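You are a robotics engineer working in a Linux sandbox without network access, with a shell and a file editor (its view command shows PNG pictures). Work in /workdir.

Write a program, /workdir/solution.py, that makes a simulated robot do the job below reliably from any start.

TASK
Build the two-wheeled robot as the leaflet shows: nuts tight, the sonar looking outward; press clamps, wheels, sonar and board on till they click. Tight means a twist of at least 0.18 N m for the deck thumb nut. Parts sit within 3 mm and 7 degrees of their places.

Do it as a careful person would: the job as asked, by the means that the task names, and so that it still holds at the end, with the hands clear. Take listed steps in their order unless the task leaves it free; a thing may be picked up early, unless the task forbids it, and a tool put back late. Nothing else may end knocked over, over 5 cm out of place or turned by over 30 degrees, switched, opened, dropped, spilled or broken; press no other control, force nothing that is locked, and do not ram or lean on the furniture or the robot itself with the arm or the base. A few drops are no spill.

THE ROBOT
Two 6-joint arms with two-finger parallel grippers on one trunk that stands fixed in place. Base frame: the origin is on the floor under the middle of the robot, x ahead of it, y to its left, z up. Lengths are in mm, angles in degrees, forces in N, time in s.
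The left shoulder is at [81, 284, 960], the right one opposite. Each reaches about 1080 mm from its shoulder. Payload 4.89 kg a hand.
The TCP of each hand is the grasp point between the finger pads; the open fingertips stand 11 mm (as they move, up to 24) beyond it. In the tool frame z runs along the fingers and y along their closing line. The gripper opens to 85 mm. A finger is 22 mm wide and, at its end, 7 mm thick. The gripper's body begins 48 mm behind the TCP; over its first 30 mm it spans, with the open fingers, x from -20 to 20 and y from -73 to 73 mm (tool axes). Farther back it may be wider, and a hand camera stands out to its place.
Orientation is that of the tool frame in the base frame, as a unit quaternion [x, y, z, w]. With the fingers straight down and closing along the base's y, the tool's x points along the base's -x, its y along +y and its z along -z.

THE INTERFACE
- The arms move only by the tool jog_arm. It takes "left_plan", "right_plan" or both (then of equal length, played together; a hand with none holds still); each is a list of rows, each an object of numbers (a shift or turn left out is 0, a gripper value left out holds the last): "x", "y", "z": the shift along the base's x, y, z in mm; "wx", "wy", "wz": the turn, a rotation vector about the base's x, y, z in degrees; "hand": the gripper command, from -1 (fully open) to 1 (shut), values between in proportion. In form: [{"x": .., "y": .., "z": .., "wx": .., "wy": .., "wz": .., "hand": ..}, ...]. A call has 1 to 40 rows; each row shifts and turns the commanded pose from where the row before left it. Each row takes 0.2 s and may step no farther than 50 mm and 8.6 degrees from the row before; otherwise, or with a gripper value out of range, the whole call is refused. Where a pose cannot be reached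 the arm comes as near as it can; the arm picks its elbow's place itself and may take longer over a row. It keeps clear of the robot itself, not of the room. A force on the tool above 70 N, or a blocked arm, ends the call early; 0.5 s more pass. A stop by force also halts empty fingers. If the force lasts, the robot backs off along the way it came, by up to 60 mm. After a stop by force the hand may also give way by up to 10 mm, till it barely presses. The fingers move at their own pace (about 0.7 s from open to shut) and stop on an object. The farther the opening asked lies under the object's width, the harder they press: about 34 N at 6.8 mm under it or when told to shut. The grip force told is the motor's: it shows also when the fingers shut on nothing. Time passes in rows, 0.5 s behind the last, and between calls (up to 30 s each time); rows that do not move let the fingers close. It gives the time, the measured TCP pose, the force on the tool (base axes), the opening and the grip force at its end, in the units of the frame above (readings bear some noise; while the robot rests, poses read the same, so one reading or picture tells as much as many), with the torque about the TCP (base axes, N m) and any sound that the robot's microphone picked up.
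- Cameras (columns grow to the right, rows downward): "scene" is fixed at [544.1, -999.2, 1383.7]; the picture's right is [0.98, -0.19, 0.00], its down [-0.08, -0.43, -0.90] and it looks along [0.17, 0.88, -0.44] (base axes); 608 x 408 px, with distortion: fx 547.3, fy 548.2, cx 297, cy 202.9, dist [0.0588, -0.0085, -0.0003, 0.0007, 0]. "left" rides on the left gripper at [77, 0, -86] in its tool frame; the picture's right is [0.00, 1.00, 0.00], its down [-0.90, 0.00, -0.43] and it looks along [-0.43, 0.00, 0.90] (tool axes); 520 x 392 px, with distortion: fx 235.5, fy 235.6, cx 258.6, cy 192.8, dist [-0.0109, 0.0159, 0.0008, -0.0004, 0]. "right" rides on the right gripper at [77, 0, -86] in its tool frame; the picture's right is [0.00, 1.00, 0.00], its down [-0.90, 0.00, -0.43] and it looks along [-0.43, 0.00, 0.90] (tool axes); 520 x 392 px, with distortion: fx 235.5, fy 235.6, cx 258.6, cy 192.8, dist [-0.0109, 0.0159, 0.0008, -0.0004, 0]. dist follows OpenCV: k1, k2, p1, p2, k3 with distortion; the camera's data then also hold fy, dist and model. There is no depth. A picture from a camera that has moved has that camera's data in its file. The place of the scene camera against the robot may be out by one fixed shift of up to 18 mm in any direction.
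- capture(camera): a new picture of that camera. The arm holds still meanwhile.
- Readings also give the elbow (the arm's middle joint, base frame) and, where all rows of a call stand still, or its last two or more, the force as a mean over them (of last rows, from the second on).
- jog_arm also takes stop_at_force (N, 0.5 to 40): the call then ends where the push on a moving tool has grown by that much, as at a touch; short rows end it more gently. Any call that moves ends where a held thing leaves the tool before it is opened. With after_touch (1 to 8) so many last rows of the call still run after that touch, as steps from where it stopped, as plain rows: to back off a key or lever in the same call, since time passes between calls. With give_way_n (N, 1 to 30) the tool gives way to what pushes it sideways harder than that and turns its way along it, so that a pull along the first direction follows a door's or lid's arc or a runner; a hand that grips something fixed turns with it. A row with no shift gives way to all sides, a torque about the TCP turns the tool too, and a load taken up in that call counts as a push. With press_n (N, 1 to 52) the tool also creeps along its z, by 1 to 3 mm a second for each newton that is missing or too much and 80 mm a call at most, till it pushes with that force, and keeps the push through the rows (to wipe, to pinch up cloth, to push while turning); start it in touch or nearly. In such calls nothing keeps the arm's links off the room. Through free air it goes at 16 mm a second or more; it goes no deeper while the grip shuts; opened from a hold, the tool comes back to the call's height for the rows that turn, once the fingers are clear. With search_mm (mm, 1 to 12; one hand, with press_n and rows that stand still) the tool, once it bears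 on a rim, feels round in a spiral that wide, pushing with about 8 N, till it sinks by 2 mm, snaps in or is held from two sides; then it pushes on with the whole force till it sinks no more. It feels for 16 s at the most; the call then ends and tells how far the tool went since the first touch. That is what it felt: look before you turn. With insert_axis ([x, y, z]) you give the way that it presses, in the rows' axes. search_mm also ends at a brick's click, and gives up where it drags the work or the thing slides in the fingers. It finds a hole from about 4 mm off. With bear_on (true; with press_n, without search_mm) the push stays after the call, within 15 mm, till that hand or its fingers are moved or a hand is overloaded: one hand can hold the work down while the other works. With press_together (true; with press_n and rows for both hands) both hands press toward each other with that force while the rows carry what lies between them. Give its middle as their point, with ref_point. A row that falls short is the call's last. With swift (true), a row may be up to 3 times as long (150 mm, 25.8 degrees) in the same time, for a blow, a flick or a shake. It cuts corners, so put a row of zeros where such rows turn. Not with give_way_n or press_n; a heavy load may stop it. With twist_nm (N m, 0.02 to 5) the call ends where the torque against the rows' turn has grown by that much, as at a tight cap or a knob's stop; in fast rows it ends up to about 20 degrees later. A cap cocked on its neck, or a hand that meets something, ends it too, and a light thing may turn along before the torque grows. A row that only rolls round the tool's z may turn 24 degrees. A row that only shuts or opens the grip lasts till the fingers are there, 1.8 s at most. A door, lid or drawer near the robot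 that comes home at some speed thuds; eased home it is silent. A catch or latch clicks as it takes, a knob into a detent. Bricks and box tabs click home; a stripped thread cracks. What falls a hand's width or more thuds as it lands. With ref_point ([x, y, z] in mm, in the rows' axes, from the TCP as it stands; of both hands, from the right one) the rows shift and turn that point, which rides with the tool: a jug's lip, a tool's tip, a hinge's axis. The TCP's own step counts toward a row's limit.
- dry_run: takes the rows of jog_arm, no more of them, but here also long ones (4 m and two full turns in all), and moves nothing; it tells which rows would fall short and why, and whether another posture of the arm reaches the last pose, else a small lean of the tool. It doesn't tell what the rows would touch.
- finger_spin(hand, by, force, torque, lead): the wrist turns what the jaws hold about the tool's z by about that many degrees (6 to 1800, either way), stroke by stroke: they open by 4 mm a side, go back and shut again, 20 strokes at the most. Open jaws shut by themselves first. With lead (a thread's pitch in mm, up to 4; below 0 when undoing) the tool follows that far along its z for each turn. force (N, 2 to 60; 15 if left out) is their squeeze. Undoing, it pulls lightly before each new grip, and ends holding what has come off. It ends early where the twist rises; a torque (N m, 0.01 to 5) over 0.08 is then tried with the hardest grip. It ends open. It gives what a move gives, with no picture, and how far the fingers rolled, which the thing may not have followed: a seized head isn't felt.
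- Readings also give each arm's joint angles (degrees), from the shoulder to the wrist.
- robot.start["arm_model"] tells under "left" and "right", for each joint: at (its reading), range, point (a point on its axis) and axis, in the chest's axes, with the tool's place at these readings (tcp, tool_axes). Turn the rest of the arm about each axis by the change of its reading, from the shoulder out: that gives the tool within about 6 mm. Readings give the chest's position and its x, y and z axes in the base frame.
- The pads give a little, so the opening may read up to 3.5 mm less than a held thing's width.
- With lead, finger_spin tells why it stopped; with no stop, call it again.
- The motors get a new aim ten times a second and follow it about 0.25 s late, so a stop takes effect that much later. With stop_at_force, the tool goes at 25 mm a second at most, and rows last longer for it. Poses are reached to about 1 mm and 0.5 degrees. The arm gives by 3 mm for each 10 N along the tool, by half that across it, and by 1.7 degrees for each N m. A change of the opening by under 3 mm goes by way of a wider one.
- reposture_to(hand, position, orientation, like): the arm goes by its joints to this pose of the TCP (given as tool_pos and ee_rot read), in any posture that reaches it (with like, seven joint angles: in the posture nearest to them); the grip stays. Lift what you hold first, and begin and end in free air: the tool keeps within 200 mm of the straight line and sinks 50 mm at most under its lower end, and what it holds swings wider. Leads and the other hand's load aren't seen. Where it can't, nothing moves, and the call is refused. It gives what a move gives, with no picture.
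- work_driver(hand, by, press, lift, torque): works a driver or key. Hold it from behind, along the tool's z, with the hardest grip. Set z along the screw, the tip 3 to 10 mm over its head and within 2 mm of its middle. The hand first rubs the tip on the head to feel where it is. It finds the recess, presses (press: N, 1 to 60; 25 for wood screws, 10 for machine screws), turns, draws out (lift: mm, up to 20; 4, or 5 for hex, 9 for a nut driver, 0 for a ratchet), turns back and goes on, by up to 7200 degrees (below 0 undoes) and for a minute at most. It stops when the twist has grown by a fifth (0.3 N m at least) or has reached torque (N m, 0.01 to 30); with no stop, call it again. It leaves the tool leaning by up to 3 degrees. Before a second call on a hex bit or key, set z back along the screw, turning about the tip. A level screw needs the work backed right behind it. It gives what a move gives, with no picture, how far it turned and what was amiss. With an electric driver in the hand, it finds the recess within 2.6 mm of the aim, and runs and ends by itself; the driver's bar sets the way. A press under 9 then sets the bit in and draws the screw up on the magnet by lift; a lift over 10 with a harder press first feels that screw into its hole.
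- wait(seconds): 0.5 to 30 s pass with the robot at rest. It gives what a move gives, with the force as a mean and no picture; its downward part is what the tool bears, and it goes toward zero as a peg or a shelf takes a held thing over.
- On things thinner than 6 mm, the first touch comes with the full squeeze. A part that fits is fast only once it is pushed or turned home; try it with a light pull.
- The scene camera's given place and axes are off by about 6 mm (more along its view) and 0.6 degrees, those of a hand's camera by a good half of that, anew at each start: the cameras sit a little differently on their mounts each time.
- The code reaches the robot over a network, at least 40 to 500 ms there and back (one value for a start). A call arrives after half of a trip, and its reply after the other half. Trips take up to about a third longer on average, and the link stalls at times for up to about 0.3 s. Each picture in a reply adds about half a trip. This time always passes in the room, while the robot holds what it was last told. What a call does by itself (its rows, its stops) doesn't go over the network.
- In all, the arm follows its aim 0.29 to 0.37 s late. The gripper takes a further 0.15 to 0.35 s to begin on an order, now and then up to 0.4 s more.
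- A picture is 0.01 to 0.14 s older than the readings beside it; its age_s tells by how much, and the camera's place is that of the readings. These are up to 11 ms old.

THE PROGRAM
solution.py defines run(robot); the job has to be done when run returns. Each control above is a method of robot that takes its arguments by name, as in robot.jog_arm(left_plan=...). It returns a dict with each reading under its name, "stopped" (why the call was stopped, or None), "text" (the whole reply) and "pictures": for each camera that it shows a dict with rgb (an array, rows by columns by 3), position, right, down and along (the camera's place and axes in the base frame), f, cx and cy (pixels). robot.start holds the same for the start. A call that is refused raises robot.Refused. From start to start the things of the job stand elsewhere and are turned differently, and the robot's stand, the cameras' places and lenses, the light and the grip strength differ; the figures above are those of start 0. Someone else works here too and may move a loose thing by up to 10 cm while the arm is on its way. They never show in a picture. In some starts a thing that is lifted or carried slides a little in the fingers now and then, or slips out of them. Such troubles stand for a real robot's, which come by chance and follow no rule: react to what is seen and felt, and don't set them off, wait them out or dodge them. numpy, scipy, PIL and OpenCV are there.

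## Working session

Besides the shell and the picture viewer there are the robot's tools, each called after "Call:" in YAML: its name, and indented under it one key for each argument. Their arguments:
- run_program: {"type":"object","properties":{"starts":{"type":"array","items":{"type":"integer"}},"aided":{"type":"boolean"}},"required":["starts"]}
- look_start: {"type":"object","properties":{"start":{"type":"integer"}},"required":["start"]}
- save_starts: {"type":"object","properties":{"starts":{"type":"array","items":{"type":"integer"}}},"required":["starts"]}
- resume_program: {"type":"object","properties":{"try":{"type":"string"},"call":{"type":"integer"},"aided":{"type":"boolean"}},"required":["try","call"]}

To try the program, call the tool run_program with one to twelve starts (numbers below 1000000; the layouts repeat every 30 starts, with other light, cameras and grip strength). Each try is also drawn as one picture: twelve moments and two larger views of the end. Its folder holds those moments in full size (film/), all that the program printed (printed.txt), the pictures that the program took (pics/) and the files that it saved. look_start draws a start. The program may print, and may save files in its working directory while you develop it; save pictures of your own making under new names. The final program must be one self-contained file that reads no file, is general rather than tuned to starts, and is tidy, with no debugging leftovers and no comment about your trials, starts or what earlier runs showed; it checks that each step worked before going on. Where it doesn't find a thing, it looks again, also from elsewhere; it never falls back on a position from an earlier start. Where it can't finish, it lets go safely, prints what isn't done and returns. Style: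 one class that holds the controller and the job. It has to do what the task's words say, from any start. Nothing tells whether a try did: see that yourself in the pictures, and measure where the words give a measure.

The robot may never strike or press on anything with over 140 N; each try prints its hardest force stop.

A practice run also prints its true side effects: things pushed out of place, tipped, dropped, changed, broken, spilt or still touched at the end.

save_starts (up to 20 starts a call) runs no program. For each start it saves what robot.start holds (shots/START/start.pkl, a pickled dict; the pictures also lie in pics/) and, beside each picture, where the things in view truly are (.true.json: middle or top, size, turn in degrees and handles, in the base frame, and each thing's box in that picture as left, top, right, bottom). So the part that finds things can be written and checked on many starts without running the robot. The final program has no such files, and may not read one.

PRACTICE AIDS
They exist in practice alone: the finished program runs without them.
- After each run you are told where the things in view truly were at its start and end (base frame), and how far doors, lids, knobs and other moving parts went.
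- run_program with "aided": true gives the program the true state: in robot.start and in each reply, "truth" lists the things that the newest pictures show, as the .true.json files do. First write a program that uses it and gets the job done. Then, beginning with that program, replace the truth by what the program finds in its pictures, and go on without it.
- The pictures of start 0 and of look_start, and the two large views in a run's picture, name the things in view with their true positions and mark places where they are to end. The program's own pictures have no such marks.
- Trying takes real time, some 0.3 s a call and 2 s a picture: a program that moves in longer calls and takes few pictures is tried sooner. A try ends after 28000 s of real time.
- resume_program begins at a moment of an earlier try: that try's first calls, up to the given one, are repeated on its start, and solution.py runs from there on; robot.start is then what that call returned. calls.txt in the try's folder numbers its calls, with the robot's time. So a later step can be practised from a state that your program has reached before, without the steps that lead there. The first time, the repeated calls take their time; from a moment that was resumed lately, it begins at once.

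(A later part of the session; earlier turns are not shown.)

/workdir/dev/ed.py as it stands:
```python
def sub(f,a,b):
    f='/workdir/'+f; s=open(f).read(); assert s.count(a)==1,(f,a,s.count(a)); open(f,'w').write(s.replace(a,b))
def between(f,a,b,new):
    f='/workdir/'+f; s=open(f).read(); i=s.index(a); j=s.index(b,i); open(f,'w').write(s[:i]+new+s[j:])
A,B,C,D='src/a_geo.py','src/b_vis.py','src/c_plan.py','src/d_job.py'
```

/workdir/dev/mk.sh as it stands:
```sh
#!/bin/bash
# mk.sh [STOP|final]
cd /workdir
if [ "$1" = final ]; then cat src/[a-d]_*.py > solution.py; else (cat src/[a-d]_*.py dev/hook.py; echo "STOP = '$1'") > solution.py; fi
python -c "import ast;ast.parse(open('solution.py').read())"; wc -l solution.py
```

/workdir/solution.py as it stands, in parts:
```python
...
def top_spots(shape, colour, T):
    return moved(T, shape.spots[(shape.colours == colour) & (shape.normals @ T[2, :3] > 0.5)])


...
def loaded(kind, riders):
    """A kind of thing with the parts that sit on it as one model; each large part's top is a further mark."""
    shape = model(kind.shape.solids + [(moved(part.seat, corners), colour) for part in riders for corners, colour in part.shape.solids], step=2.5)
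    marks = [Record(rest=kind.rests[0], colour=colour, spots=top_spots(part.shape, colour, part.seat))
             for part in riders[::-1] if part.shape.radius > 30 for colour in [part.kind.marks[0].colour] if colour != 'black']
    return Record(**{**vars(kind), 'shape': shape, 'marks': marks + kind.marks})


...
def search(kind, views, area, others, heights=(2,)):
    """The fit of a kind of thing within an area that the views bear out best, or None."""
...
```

```bash
cd /workdir && python - <<'EOF'
exec(open('dev/ed.py').read())
sub(A, """    marks = [Record(rest=kind.rests[0], colour=colour, spots=top_spots(part.shape, colour, part.seat))
             for part in riders[::-1] if part.shape.radius > 30 for colour in [part.kind.marks[0].colour] if colour != 'black']
""", """    large = [(part, part.kind.marks[0].colour) for part in riders[::-1] if part.shape.radius > 30]
    marks = [Record(rest=kind.rests[0], colour=colour, spots=top_spots(part.shape, colour, part.seat)) for part, colour in large if colour != 'black']
""")
EOF
dev/mk.sh final
OMP_NUM_THREADS=1 python - <<'EOF'
import ast, builtins, symtable, re
src=open('solution.py').read()
ns={}
exec(compile(src,'solution.py','exec'),ns)
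def walk(t):
    for s in t.get_symbols():
        if s.is_global() and s.is_referenced() and s.get_name() not in ns and not hasattr(builtins,s.get_name()):
            print('UNDEF',t.get_name(),s.get_name())
        if t.get_type()=='function' and s.is_local() and not s.is_referenced() and not s.is_parameter() and s.get_name() not in('_',):
            used=any(s.get_name() in [x.get_name() for x in c.get_symbols() if x.is_free()] for c in t.get_children())
            if not used: print('unused local',t.get_name(),s.get_name())
    for c in t.get_children(): walk(c)
walk(symtable.symtable(src,'s','exec'))
tree=ast.parse(src)
for n in ns:
    if not n.startswith('__') and len(re.findall(r'\b'+n+r'\b',src))<2: print('unused global',n)
B=ns['Builder']
for m in set(re.findall(r'self\.(\w+)\(',src)):
    if not hasattr(B,m): print('no method',m)
for m in vars(B):
    if not m.startswith('__') and not re.search(r'\.'+m+r'\b',src): print('unused method',m)
print(max(len(l) for l in src.splitlines()))
EOF
cp -r src /workdir/dev/src_final1
```

```text
1549 solution.py
UNDEF top s
UNDEF top x
UNDEF top z
UNDEF top normal
UNDEF top about
UNDEF top a
UNDEF top b
UNDEF top depth
UNDEF top axis
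UNDEF top width
UNDEF top kind
unused local bevelled_box limits
unused local colour_hits masks
unused local best_views around
unused local find_trays right
unused local genexpr hand
unused local steady things
unused global run
160
```

Call:
run_program:
  starts: [2000,2003,2007,2011,2014,2018,2022,2026]
  aided: false

```text
start 2000: the program ran to its end; ended at 1735 s after 648 calls; force stops 0; side effects: none; picture: runs/037_start2000/film.png
truly, at the start (base frame, mm): robot chassis middle [826.0, -54.0, 770.0], turned -84.0 degrees; drive motor middle [725.0, 148.0, 754.0], turned -91.0 degrees; deck pillar middle [706.0, 333.0, 756.0], turned 141.0 degrees; drive motor middle [731.0, -205.0, 754.0], turned -87.0 degrees; deck pillar middle [889.0, 49.0, 756.0], turned 70.0 degrees; battery pack middle [860.0, 386.0, 750.0], turned -148.0 degrees; top deck middle [883.0, 243.0, 758.0], turned -147.0 degrees; motor clamp middle [780.0, 60.0, 754.0], turned -111.0 degrees; motor clamp middle [816.0, -145.0, 756.0], turned 12.0 degrees; drive wheel middle [725.0, 265.0, 770.0], turned 70.0 degrees; drive wheel middle [732.0, -322.0, 770.0], turned 69.0 degrees; deck thumb nut middle [650.0, 113.0, 747.0], turned -110.0 degrees; deck thumb nut middle [629.0, -345.0, 747.0], turned -58.0 degrees; control board middle [670.0, -42.0, 749.0], turned 160.0 degrees; sonar head middle [819.0, -270.0, 751.0], turned -180.0 degrees; first robot tray middle [790.0, 195.0, 747.0], turned -90.0 degrees
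truly, at the end (base frame, mm): robot chassis middle [682.0, -35.0, 770.0], turned -90.0 degrees; drive motor middle [682.0, -3.0, 766.0], turned 92.0 degrees; drive motor middle [682.0, -67.0, 766.0], turned 92.0 degrees; top deck middle [696.0, -34.0, 790.0], turned -90.0 degrees; motor clamp middle [682.0, -9.0, 767.0], turned -90.0 degrees; motor clamp middle [682.0, -61.0, 767.0], turned 90.0 degrees; drive wheel middle [681.0, 23.0, 766.0], turned 20.0 degrees; drive wheel middle [682.0, -93.0, 766.0], turned 178.0 degrees; deck thumb nut middle [646.0, -35.0, 796.0], turned -157.0 degrees; deck thumb nut middle [746.0, -34.0, 796.0], turned -33.0 degrees; control board middle [696.0, -34.0, 800.0], turned -90.0 degrees; sonar head middle [610.0, -35.0, 770.0], turned -90.0 degrees; second robot tray middle [796.0, -251.0, 747.0], turned -89.0 degrees
A nut withstood 0.25 N m.
A nut withstood 0.25 N m.

start 2003: the program ran to its end; ended at 1850 s after 832 calls; force stops 0; side effects: none; picture: runs/037_start2003/film.png
truly, at the start (base frame, mm): robot chassis middle [863.0, 7.0, 770.0], turned -100.0 degrees; drive motor middle [775.0, 198.0, 754.0], turned -89.0 degrees; deck pillar middle [979.0, 54.0, 756.0], turned 113.0 degrees; drive motor middle [775.0, -158.0, 754.0], turned -87.0 degrees; deck pillar middle [736.0, -164.0, 760.0], turned -128.0 degrees; battery pack middle [823.0, 423.0, 750.0], turned 118.0 degrees; top deck middle [976.0, 315.0, 755.0], turned -127.0 degrees; motor clamp middle [770.0, 107.0, 754.0], turned -105.0 degrees; motor clamp middle [1070.0, -266.0, 754.0], turned 67.0 degrees; drive wheel middle [775.0, 315.0, 770.0], turned 69.0 degrees; drive wheel middle [775.0, -275.0, 770.0], turned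 69.0 degrees; deck thumb nut middle [880.0, 157.0, 751.0], turned 79.0 degrees; deck thumb nut middle [825.0, -339.0, 747.0], turned 90.0 degrees; control board middle [723.0, -67.0, 749.0], turned -81.0 degrees; sonar head middle [740.0, 41.0, 747.0], turned 98.0 degrees; first robot tray middle [840.0, 245.0, 747.0], turned -90.0 degrees
truly, at the end (base frame, mm): robot chassis middle [741.0, 24.0, 770.0], turned -92.0 degrees; drive motor middle [742.0, 56.0, 766.0], turned 85.0 degrees; deck pillar middle [805.0, 22.0, 768.0], turned 136.0 degrees; drive motor middle [739.0, -9.0, 766.0], turned 88.0 degrees; deck pillar middle [705.0, 25.0, 768.0], turned -128.0 degrees; battery pack middle [776.0, 22.0, 762.0], turned 88.0 degrees; top deck middle [755.0, 23.0, 790.0], turned -92.0 degrees; motor clamp middle [742.0, 50.0, 767.0], turned -92.0 degrees; motor clamp middle [740.0, -2.0, 767.0], turned -92.0 degrees; drive wheel middle [743.0, 82.0, 766.0], turned 1.0 degrees; drive wheel middle [738.0, -34.0, 766.0], turned 168.0 degrees; deck thumb nut middle [805.0, 21.0, 796.0], turned 124.0 degrees; deck thumb nut middle [705.0, 25.0, 796.0], turned -165.0 degrees; control board middle [755.0, 23.0, 800.0], turned -92.0 degrees; sonar head middle [669.0, 27.0, 770.0], turned -91.0 degrees
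Setback: the clamp slipped out of the fingers.
Setback: the clamp does not go in.
A nut withstood 0.25 N m.
A nut withstood 0.25 N m.

start 2007: the program ran to its end; ended at 1583 s after 565 calls; force stops 0; side effects: none; picture: runs/037_start2007/film.png
truly, at the start (base frame, mm): robot chassis middle [823.0, -8.0, 770.0], turned 8.0 degrees; drive motor middle [687.0, 163.0, 754.0], turned -91.0 degrees; deck pillar middle [664.0, 67.0, 756.0], turned 53.0 degrees; drive motor middle [675.0, -208.0, 754.0], turned -88.0 degrees; deck pillar middle [633.0, -229.0, 760.0], turned -42.0 degrees; battery pack middle [754.0, 249.0, 754.0], turned -164.0 degrees; top deck middle [680.0, 389.0, 746.0], turned 9.0 degrees; motor clamp middle [742.0, 140.0, 758.0], turned 14.0 degrees; motor clamp middle [780.0, -357.0, 756.0], turned 2.0 degrees; drive wheel middle [684.0, 280.0, 770.0], turned 72.0 degrees; drive wheel middle [675.0, -325.0, 770.0], turned 69.0 degrees; deck thumb nut middle [595.0, 261.0, 747.0], turned -106.0 degrees; deck thumb nut middle [671.0, -17.0, 747.0], turned -67.0 degrees; control board middle [860.0, -254.0, 753.0], turned -8.0 degrees; sonar head middle [712.0, -471.0, 747.0], turned -69.0 degrees; second robot tray middle [740.0, -255.0, 747.0], turned -90.0 degrees
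truly, at the end (base frame, mm): robot chassis middle [641.0, -14.0, 770.0], turned -90.0 degrees; drive motor middle [641.0, 19.0, 766.0], turned 52.0 degrees; drive motor middle [640.0, -46.0, 766.0], turned 92.0 degrees; deck pillar middle [705.0, -14.0, 768.0], turned -56.0 degrees; battery pack middle [676.0, -13.0, 762.0], turned -90.0 degrees; top deck middle [655.0, -13.0, 790.0], turned -90.0 degrees; motor clamp middle [641.0, 12.0, 767.0], turned -90.0 degrees; motor clamp middle [641.0, -40.0, 767.0], turned 90.0 degrees; drive wheel middle [641.0, 45.0, 766.0], turned 43.0 degrees; drive wheel middle [640.0, -71.0, 766.0], turned 179.0 degrees; deck thumb nut middle [705.0, -14.0, 796.0], turned -143.0 degrees; deck thumb nut middle [605.0, -13.0, 796.0], turned -108.0 degrees; control board middle [655.0, -13.0, 800.0], turned -90.0 degrees; sonar head middle [569.0, -13.0, 771.0], turned -90.0 degrees; second robot tray middle [740.0, -254.0, 747.0], turned -90.0 degrees; first robot tray middle [751.0, 211.0, 747.0], turned -89.0 degrees
A nut withstood 0.25 N m.
A nut withstood 0.25 N m.

start 2011: the program ran to its end; ended at 5006 s after 2215 calls; force stops 0; side effects: none; picture: runs/037_start2011/film.png
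truly, at the start (base frame, mm): robot chassis middle [729.0, -119.0, 770.0], turned -90.0 degrees; drive motor middle [625.0, 98.0, 754.0], turned -96.0 degrees; deck pillar middle [774.0, 314.0, 756.0], turned 65.0 degrees; drive motor middle [625.0, -258.0, 754.0], turned -87.0 degrees; deck pillar middle [588.0, -461.0, 756.0], turned 126.0 degrees; battery pack middle [528.0, 171.0, 750.0], turned 88.0 degrees; top deck middle [563.0, -44.0, 746.0], turned 48.0 degrees; motor clamp middle [684.0, 205.0, 758.0], turned -134.0 degrees; motor clamp middle [700.0, -375.0, 758.0], turned 130.0 degrees; drive wheel middle [625.0, 215.0, 770.0], turned 72.0 degrees; drive wheel middle [625.0, -375.0, 770.0], turned 69.0 degrees; deck thumb nut middle [594.0, 175.0, 751.0], turned 90.0 degrees; deck thumb nut middle [739.0, -437.0, 747.0], turned -155.0 degrees; control board middle [923.0, -387.0, 749.0], turned -6.0 degrees; sonar head middle [534.0, -318.0, 747.0], turned -90.0 degrees; second robot tray middle [690.0, -305.0, 747.0], turned -90.0 degrees
truly, at the end (base frame, mm): robot chassis middle [613.0, -79.0, 770.0], turned -89.0 degrees; drive motor middle [625.0, 98.0, 754.0], turned -145.0 degrees; deck pillar middle [774.0, 314.0, 756.0], turned 65.0 degrees; drive motor middle [614.0, -112.0, 766.0], turned -93.0 degrees; deck pillar middle [588.0, -461.0, 756.0], turned 126.0 degrees; battery pack middle [649.0, -79.0, 762.0], turned 92.0 degrees; top deck middle [573.0, 94.0, 760.0], turned 57.0 degrees; motor clamp middle [684.0, 205.0, 758.0], turned -134.0 degrees; motor clamp middle [700.0, -375.0, 758.0], turned 130.0 degrees; drive wheel middle [625.0, 215.0, 770.0], turned 72.0 degrees; drive wheel middle [625.0, -375.0, 770.0], turned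 70.0 degrees; deck thumb nut middle [594.0, 175.0, 751.0], turned 90.0 degrees; deck thumb nut middle [739.0, -437.0, 747.0], turned -155.0 degrees; control board middle [923.0, -387.0, 749.0], turned -6.0 degrees; sonar head middle [534.0, -318.0, 747.0], turned -90.0 degrees; second robot tray middle [690.0, -305.0, 747.0], turned -90.0 degrees
Setback: the deck slipped out of the fingers.
Setback: the motor is not to be seen.
Setback: the motor is not to be seen.
Setback: the motor is not to be seen.
Setback: the motor is not to be seen.
Setback: the motor is not to be seen.
Setback: the motor is not to be seen.
Setback: the motor is not to be seen.
Setback: the motor is not to be seen.
Not done: motor, clamp, clamp, wheel, wheel, sonar, pillar, pillar, deck, nut, nut, board

start 2014: the program ran to its end; ended at 1745 s after 793 calls; force stops 0; side effects: none; picture: runs/037_start2014/film.png
truly, at the start (base frame, mm): robot chassis middle [683.0, -76.0, 770.0], turned -90.0 degrees; drive motor middle [575.0, 99.0, 754.0], turned -91.0 degrees; deck pillar middle [682.0, 269.0, 756.0], turned -57.0 degrees; drive motor middle [575.0, -258.0, 754.0], turned -87.0 degrees; deck pillar middle [500.0, -229.0, 756.0], turned 109.0 degrees; battery pack middle [580.0, 16.0, 750.0], turned -179.0 degrees; top deck middle [692.0, 54.0, 758.0], turned 76.0 degrees; motor clamp middle [484.0, 221.0, 754.0], turned 77.0 degrees; motor clamp middle [639.0, -166.0, 754.0], turned 131.0 degrees; drive wheel middle [575.0, 215.0, 770.0], turned 70.0 degrees; drive wheel middle [575.0, -375.0, 770.0], turned 69.0 degrees; deck thumb nut middle [646.0, 344.0, 747.0], turned -166.0 degrees; deck thumb nut middle [519.0, -15.0, 747.0], turned 131.0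 degrees; control board middle [656.0, -465.0, 749.0], turned -8.0 degrees; sonar head middle [642.0, -369.0, 751.0], turned 112.0 degrees; first robot tray middle [640.0, 145.0, 747.0], turned -90.0 degrees
truly, at the end (base frame, mm): robot chassis middle [630.0, -89.0, 770.0], turned -88.0 degrees; deck pillar middle [694.0, -86.0, 768.0], turned -54.0 degrees; drive motor middle [631.0, -121.0, 766.0], turned 94.0 degrees; deck pillar middle [594.0, -90.0, 768.0], turned 106.0 degrees; battery pack middle [665.0, -87.0, 762.0], turned 92.0 degrees; top deck middle [643.0, -87.0, 790.0], turned 92.0 degrees; motor clamp middle [629.0, -63.0, 767.0], turned -87.0 degrees; motor clamp middle [631.0, -115.0, 767.0], turned -88.0 degrees; drive wheel middle [627.0, -30.0, 766.0], turned 13.0 degrees; drive wheel middle [632.0, -147.0, 766.0], turned 3.0 degrees; deck thumb nut middle [694.0, -87.0, 796.0], turned 157.0 degrees; deck thumb nut middle [594.0, -90.0, 796.0], turned 111.0 degrees; control board middle [643.0, -87.0, 800.0], turned 92.0 degrees; sonar head middle [558.0, -91.0, 771.0], turned -88.0 degrees; second robot tray middle [640.0, -305.0, 747.0], turned -90.0 degrees; first robot tray middle [640.0, 145.0, 747.0], turned -90.0 degrees
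Setback: the clamp slipped out of the fingers.
A nut withstood 0.25 N m.
A nut withstood 0.25 N m.

start 2018: the program ran to its end; ended at 1377 s after 538 calls; force stops 0; side effects: none; picture: runs/037_start2018/film.png
truly, at the start (base frame, mm): robot chassis middle [547.0, 43.0, 770.0], turned 69.0 degrees; drive motor middle [594.0, 277.0, 754.0], turned -88.0 degrees; deck pillar middle [495.0, 156.0, 756.0], turned -115.0 degrees; drive motor middle [593.0, -111.0, 754.0], turned -87.0 degrees; deck pillar middle [545.0, -68.0, 760.0], turned 123.0 degrees; battery pack middle [707.0, 101.0, 750.0], turned -34.0 degrees; top deck middle [743.0, 386.0, 758.0], turned 107.0 degrees; motor clamp middle [741.0, 248.0, 758.0], turned -85.0 degrees; motor clamp middle [592.0, -317.0, 754.0], turned 47.0 degrees; drive wheel middle [590.0, 393.0, 770.0], turned 72.0 degrees; drive wheel middle [593.0, -227.0, 770.0], turned 68.0 degrees; deck thumb nut middle [493.0, 387.0, 747.0], turned 53.0 degrees; deck thumb nut middle [488.0, -134.0, 747.0], turned 46.0 degrees; control board middle [687.0, -74.0, 753.0], turned 104.0 degrees; sonar head middle [766.0, 7.0, 747.0], turned -101.0 degrees; second robot tray middle [658.0, -157.0, 747.0], turned -90.0 degrees
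truly, at the end (base frame, mm): robot chassis middle [577.0, 82.0, 770.0], turned -89.0 degrees; drive motor middle [577.0, 114.0, 766.0], turned 88.0 degrees; drive motor middle [578.0, 49.0, 766.0], turned 91.0 degrees; deck pillar middle [641.0, 83.0, 768.0], turned 156.0 degrees; battery pack middle [612.0, 82.0, 762.0], turned -89.0 degrees; top deck middle [592.0, 81.0, 790.0], turned 91.0 degrees; motor clamp middle [577.0, 108.0, 767.0], turned -90.0 degrees; drive wheel middle [576.0, 140.0, 766.0], turned 4.0 degrees; drive wheel middle [578.0, 23.0, 766.0], turned 16.0 degrees; deck thumb nut middle [641.0, 83.0, 796.0], turned -9.0 degrees; deck thumb nut middle [541.0, 81.0, 796.0], turned 38.0 degrees; control board middle [592.0, 81.0, 800.0], turned 90.0 degrees; sonar head middle [505.0, 81.0, 771.0], turned -90.0 degrees; first robot tray middle [657.0, 325.0, 747.0], turned -88.0 degrees; second robot tray middle [658.0, -157.0, 747.0], turned -90.0 degrees
A nut withstood 0.25 N m.
A nut withstood 0.25 N m.

start 2022: the program ran to its end; ended at 1679 s after 565 calls; force stops 0; side effects: none; picture: runs/037_start2022/film.png
truly, at the start (base frame, mm): robot chassis middle [842.0, 20.0, 770.0], turned -64.0 degrees; drive motor middle [725.0, 198.0, 754.0], turned -90.0 degrees; deck pillar middle [653.0, 312.0, 756.0], turned -132.0 degrees; drive motor middle [725.0, -159.0, 754.0], turned -87.0 degrees; deck pillar middle [734.0, -398.0, 756.0], turned 116.0 degrees; battery pack middle [634.0, 235.0, 750.0], turned 22.0 degrees; top deck middle [905.0, 298.0, 757.0], turned 72.0 degrees; motor clamp middle [671.0, 86.0, 754.0], turned 168.0 degrees; motor clamp middle [684.0, -3.0, 754.0], turned 13.0 degrees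; drive wheel middle [725.0, 315.0, 770.0], turned 70.0 degrees; drive wheel middle [725.0, -275.0, 770.0], turned 69.0 degrees; deck thumb nut middle [707.0, 403.0, 747.0], turned -56.0 degrees; deck thumb nut middle [968.0, -272.0, 747.0], turned 172.0 degrees; control board middle [826.0, -324.0, 752.0], turned 84.0 degrees; sonar head middle [640.0, -202.0, 747.0], turned -141.0 degrees; second robot tray middle [790.0, -205.0, 747.0], turned -90.0 degrees
truly, at the end (base frame, mm): robot chassis middle [679.0, 22.0, 770.0], turned -91.0 degrees; drive motor middle [679.0, 54.0, 766.0], turned 89.0 degrees; deck pillar middle [643.0, 21.0, 768.0], turned -134.0 degrees; drive motor middle [678.0, -11.0, 766.0], turned 89.0 degrees; deck pillar middle [742.0, 20.0, 768.0], turned 115.0 degrees; battery pack middle [713.0, 21.0, 762.0], turned -91.0 degrees; top deck middle [692.0, 21.0, 790.0], turned 89.0 degrees; motor clamp middle [679.0, 48.0, 767.0], turned 89.0 degrees; drive wheel middle [679.0, 79.0, 766.0], turned 164.0 degrees; drive wheel middle [678.0, -36.0, 766.0], turned 13.0 degrees; deck thumb nut middle [643.0, 22.0, 796.0], turned -102.0 degrees; deck thumb nut middle [743.0, 21.0, 796.0], turned -169.0 degrees; control board middle [692.0, 21.0, 800.0], turned 89.0 degrees; sonar head middle [606.0, 22.0, 770.0], turned -90.0 degrees; first robot tray middle [790.0, 245.0, 747.0], turned -90.0 degrees; second robot tray middle [790.0, -205.0, 747.0], turned -90.0 degrees
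A nut withstood 0.25 N m.
A nut withstood 0.25 N m.

start 2026: the program ran to its end; ended at 1881 s after 737 calls; force stops 0; side effects: none; picture: runs/037_start2026/film.png
truly, at the start (base frame, mm): robot chassis middle [768.0, 65.0, 770.0], turned -130.0 degrees; drive motor middle [687.0, 250.0, 754.0], turned -92.0 degrees; deck pillar middle [833.0, 300.0, 760.0], turned -129.0 degrees; drive motor middle [675.0, -108.0, 754.0], turned -87.0 degrees; deck pillar middle [697.0, -172.0, 760.0], turned 27.0 degrees; battery pack middle [630.0, 76.0, 750.0], turned 80.0 degrees; top deck middle [873.0, 394.0, 757.0], turned 60.0 degrees; motor clamp middle [591.0, 313.0, 754.0], turned -160.0 degrees; motor clamp middle [866.0, -195.0, 756.0], turned -83.0 degrees; drive wheel middle [685.0, 367.0, 770.0], turned 72.0 degrees; drive wheel middle [675.0, -225.0, 770.0], turned 69.0 degrees; deck thumb nut middle [645.0, 318.0, 751.0], turned -122.0 degrees; deck thumb nut middle [580.0, -202.0, 747.0], turned -100.0 degrees; control board middle [584.0, 1.0, 749.0], turned 92.0 degrees; sonar head middle [755.0, -64.0, 751.0], turned 179.0 degrees; second robot tray middle [740.0, -155.0, 747.0], turned -90.0 degrees
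truly, at the end (base frame, mm): robot chassis middle [703.0, 73.0, 770.0], turned -89.0 degrees; drive motor middle [703.0, 105.0, 766.0], turned 88.0 degrees; deck pillar middle [767.0, 73.0, 768.0], turned -119.0 degrees; drive motor middle [704.0, 41.0, 766.0], turned 91.0 degrees; deck pillar middle [667.0, 72.0, 768.0], turned 25.0 degrees; battery pack middle [738.0, 73.0, 762.0], turned 91.0 degrees; top deck middle [717.0, 72.0, 790.0], turned 91.0 degrees; motor clamp middle [703.0, 99.0, 767.0], turned 91.0 degrees; motor clamp middle [703.0, 47.0, 767.0], turned 91.0 degrees; drive wheel middle [703.0, 131.0, 766.0], turned 178.0 degrees; drive wheel middle [704.0, 15.0, 766.0], turned 14.0 degrees; deck thumb nut middle [767.0, 74.0, 796.0], turned -166.0 degrees; deck thumb nut middle [667.0, 73.0, 796.0], turned -75.0 degrees; control board middle [717.0, 72.0, 800.0], turned 91.0 degrees; sonar head middle [631.0, 72.0, 770.0], turned -89.0 degrees; first robot tray middle [752.0, 298.0, 747.0], turned -89.0 degrees
Setback: the battery slipped out of the fingers.
Setback: the motor slipped out of the fingers.
Setback: the fingers did not close on the part.
Setback: the sonar slipped out of the fingers.
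Setback: the deck slipped out of the fingers.
A nut withstood 0.25 N m.
A nut withstood 0.25 N m.
```

```bash
cd /workdir; ls runs/037_start2011 runs/037_start2011/film; ls runs/037_start2011/pics | wc -l; ls runs/037_start2011/pics | sed -n 1,140p | tr '\n' ' '; sed -n 1,260p runs/037_start2011/calls.txt | cut -c1-130 | awk 'NR>60'
```

```text
runs/037_start2011:
calls.txt
film
film.png
pics
printed.txt
solution.py

runs/037_start2011/film:
00_0s.png
01_76s.png
02_243s.png
03_476s.png
04_812s.png
05_1247s.png
06_1712s.png
07_2613s.png
08_3060s.png
09_3571s.png
10_4391s.png
11_5006s.png
1278
000_left.json 000_left.png 000_right.json 000_right.png 000_scene.json 000_scene.png 006_left.json 006_left.png 010_left.json 010_left.png 018_right.json 018_right.png 021_right.json 021_right.png 028_left.json 028_left.png 032_left.json 032_left.png 037_left.json 037_left.png 042_left.json 042_left.png 047_left.json 047_left.png 051_left.json 051_left.png 057_right.json 057_right.png 061_right.json 061_right.png 066_right.json 066_right.png 070_right.json 070_right.png 074_right.json 074_right.png 078_right.json 078_right.png 082_right.json 082_right.png 085_right.json 085_right.png 090_right.json 090_right.png 096_left.json 096_left.png 098_left.json 098_left.png 1001_left.json 1001_left.png 1005_left.json 1005_left.png 1007_left.json 1007_left.png 1012_right.json 1012_right.png 1016_right.json 1016_right.png 1020_right.json 1020_right.png 1022_right.json 1022_right.png 1025_right.json 1025_right.png 1029_right.json 1029_right.png 1032_right.json 1032_right.png 1034_right.json 1034_right.png 103_left.json 103_left.png 1040_left.json 1040_left.png 1043_left.json 1043_left.png 1045_left.json 1045_left.png 1048_left.json 1048_left.png 1052_left.json 1052_left.png 1056_left.json 1056_left.png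 1058_left.json 1058_left.png 1060_left.json 1060_left.png 1064_left.json 1064_left.png 1068_left.json 1068_left.png 1072_left.json 1072_left.png 1074_left.json 1074_left.png 1078_right.json 1078_right.png 1081_right.json 1081_right.png 1083_right.json 1083_right.png 1087_right.json 1087_right.png 1090_right.json 1090_right.png 1092_right.json 1092_right.png 1098_left.json 1098_left.png 109_right.json 109_right.png 1100_left.json 1100_left.png 1103_left.json 1103_left.png 1106_left.json 1106_left.png 1109_left.json 1109_left.png 1113_left.json 1113_left.png 1117_left.json 1117_left.png 1119_left.json 1119_left.png 1122_left.json 1122_left.png 1126_left.json 1126_left.png 1129_left.json 1129_left.png 112_right.json 112_right.png 1132_left.json 1132_left.png 1138_right.json 1138_right.png 1142_right.json 1142_right.png 61 134.7 s jog_arm
62 135.3 s capture
63 140.5 s jog_arm
64 141.1 s capture
65 146.4 s jog_arm
66 148.2 s jog_arm
67 149.9 s jog_arm
68 150.4 s capture
69 157.1 s jog_arm
70 163.7 s jog_arm
71 165.4 s jog_arm
72 166.0 s capture
73 171.5 s jog_arm
74 172.0 s capture
75 177.3 s jog_arm
76 179.0 s jog_arm
77 180.8 s jog_arm
78 181.3 s capture
79 216.7 s jog_arm
80 220.7 s jog_arm
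81 222.6 s jog_arm
82 224.5 s jog_arm
83 225.1 s capture
84 229.9 s jog_arm
85 230.4 s capture
86 233.1 s jog_arm
87 238.4 s jog_arm
88 242.8 s jog_arm
89 244.5 s jog_arm
90 246.3 s jog_arm
91 246.8 s capture
92 249.0 s jog_arm
93 250.7 s jog_arm
94 252.6 s jog_arm
95 255.4 s jog_arm
96 257.8 s jog_arm
97 260.0 s jog_arm
98 262.6 s jog_arm
99 266.5 s jog_arm
100 268.2 s jog_arm
101 269.9 s jog_arm
102 274.1 s jog_arm
103 275.9 s jog_arm
104 277.6 s jog_arm
105 278.2 s capture
106 283.1 s jog_arm
107 284.9 s jog_arm
108 285.4 s capture
109 291.6 s jog_arm
110 292.1 s capture
111 297.0 s jog_arm
112 297.6 s capture
113 300.9 s jog_arm
114 303.7 s jog_arm
115 304.2 s capture
116 307.5 s jog_arm
117 310.3 s jog_arm
118 312.3 s jog_arm
119 314.4 s jog_arm
120 317.1 s jog_arm
121 318.9 s jog_arm
122 320.6 s jog_arm
123 323.4 s jog_arm
124 325.2 s jog_arm
125 327.0 s jog_arm
126 328.7 s jog_arm
127 331.0 s jog_arm
128 336.0 s jog_arm
129 337.8 s jog_arm
130 339.5 s jog_arm
131 340.0 s capture
132 344.9 s jog_arm
133 345.4 s capture
134 349.1 s jog_arm
135 354.2 s jog_arm
136 359.1 s jog_arm
137 359.6 s capture
138 364.4 s jog_arm
139 365.0 s capture
140 367.4 s jog_arm
141 370.4 s jog_arm
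142 371.0 s capture
143 373.1 s jog_arm
144 375.9 s jog_arm
145 378.4 s jog_arm
146 380.5 s jog_arm
147 384.3 s jog_arm
148 386.1 s jog_arm
149 391.7 s jog_arm
150 393.5 s jog_arm
151 395.3 s jog_arm
152 395.8 s capture
153 396.6 s capture
154 399.3 s jog_arm
155 401.8 s jog_arm
156 403.7 s jog_arm
157 405.4 s jog_arm
158 406.0 s capture
159 406.8 s capture
160 412.4 s jog_arm
161 414.3 s jog_arm
162 416.1 s jog_arm
163 419.9 s jog_arm
164 420.4 s capture
165 425.3 s jog_arm
166 425.9 s capture
167 429.1 s jog_arm
168 432.1 s jog_arm
169 433.9 s jog_arm
170 434.4 s capture
171 436.9 s jog_arm
172 439.8 s jog_arm
173 441.6 s jog_arm
174 443.8 s jog_arm
175 446.6 s jog_arm
176 448.4 s jog_arm
177 450.2 s jog_arm
178 451.9 s jog_arm
179 459.2 s jog_arm
180 460.9 s jog_arm
181 462.7 s jog_arm
182 463.2 s capture
183 464.1 s capture
184 466.8 s jog_arm
185 469.6 s jog_arm
186 471.8 s jog_arm
187 473.5 s jog_arm
188 475.2 s jog_arm
189 475.8 s capture
190 476.6 s capture
191 483.3 s jog_arm
192 491.4 s jog_arm
193 491.9 s capture
194 496.7 s jog_arm
195 497.2 s capture
196 503.5 s jog_arm
197 504.0 s capture
198 506.9 s jog_arm
199 508.6 s jog_arm
200 509.1 s capture
201 512.1 s jog_arm
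202 513.9 s jog_arm
203 514.5 s capture
204 517.3 s jog_arm
205 519.1 s jog_arm
206 519.6 s capture
207 535.4 s jog_arm
208 536.0 s capture
209 538.9 s jog_arm
210 540.7 s jog_arm
211 542.4 s jog_arm
212 542.9 s capture
213 545.8 s jog_arm
214 546.3 s capture
215 549.7 s jog_arm
216 551.5 s jog_arm
217 552.0 s capture
218 554.8 s jog_arm
219 556.7 s jog_arm
220 558.5 s jog_arm
221 559.0 s capture
222 562.0 s jog_arm
223 563.8 s jog_arm
224 565.6 s jog_arm
225 566.2 s capture
226 568.5 s jog_arm
227 572.5 s jog_arm
228 575.8 s jog_arm
229 577.6 s jog_arm
230 578.1 s capture
231 581.1 s jog_arm
232 583.1 s jog_arm
233 583.7 s capture
234 586.7 s jog_arm
235 588.4 s jog_arm
236 589.0 s capture
237 592.6 s jog_arm
238 594.4 s jog_arm
239 596.2 s jog_arm
240 596.7 s capture
241 599.7 s jog_arm
242 601.5 s jog_arm
243 602.0 s capture
244 605.0 s jog_arm
245 605.6 s capture
246 615.9 s jog_arm
247 617.6 s jog_arm
248 622.8 s jog_arm
249 624.6 s jog_arm
250 626.3 s jog_arm
251 627.0 s capture
252 631.8 s jog_arm
253 633.6 s jog_arm
254 634.1 s capture
255 638.0 s jog_arm
256 638.5 s capture
257 641.5 s jog_arm
258 643.2 s jog_arm
259 645.0 s jog_arm
260 645.6 s capture
```

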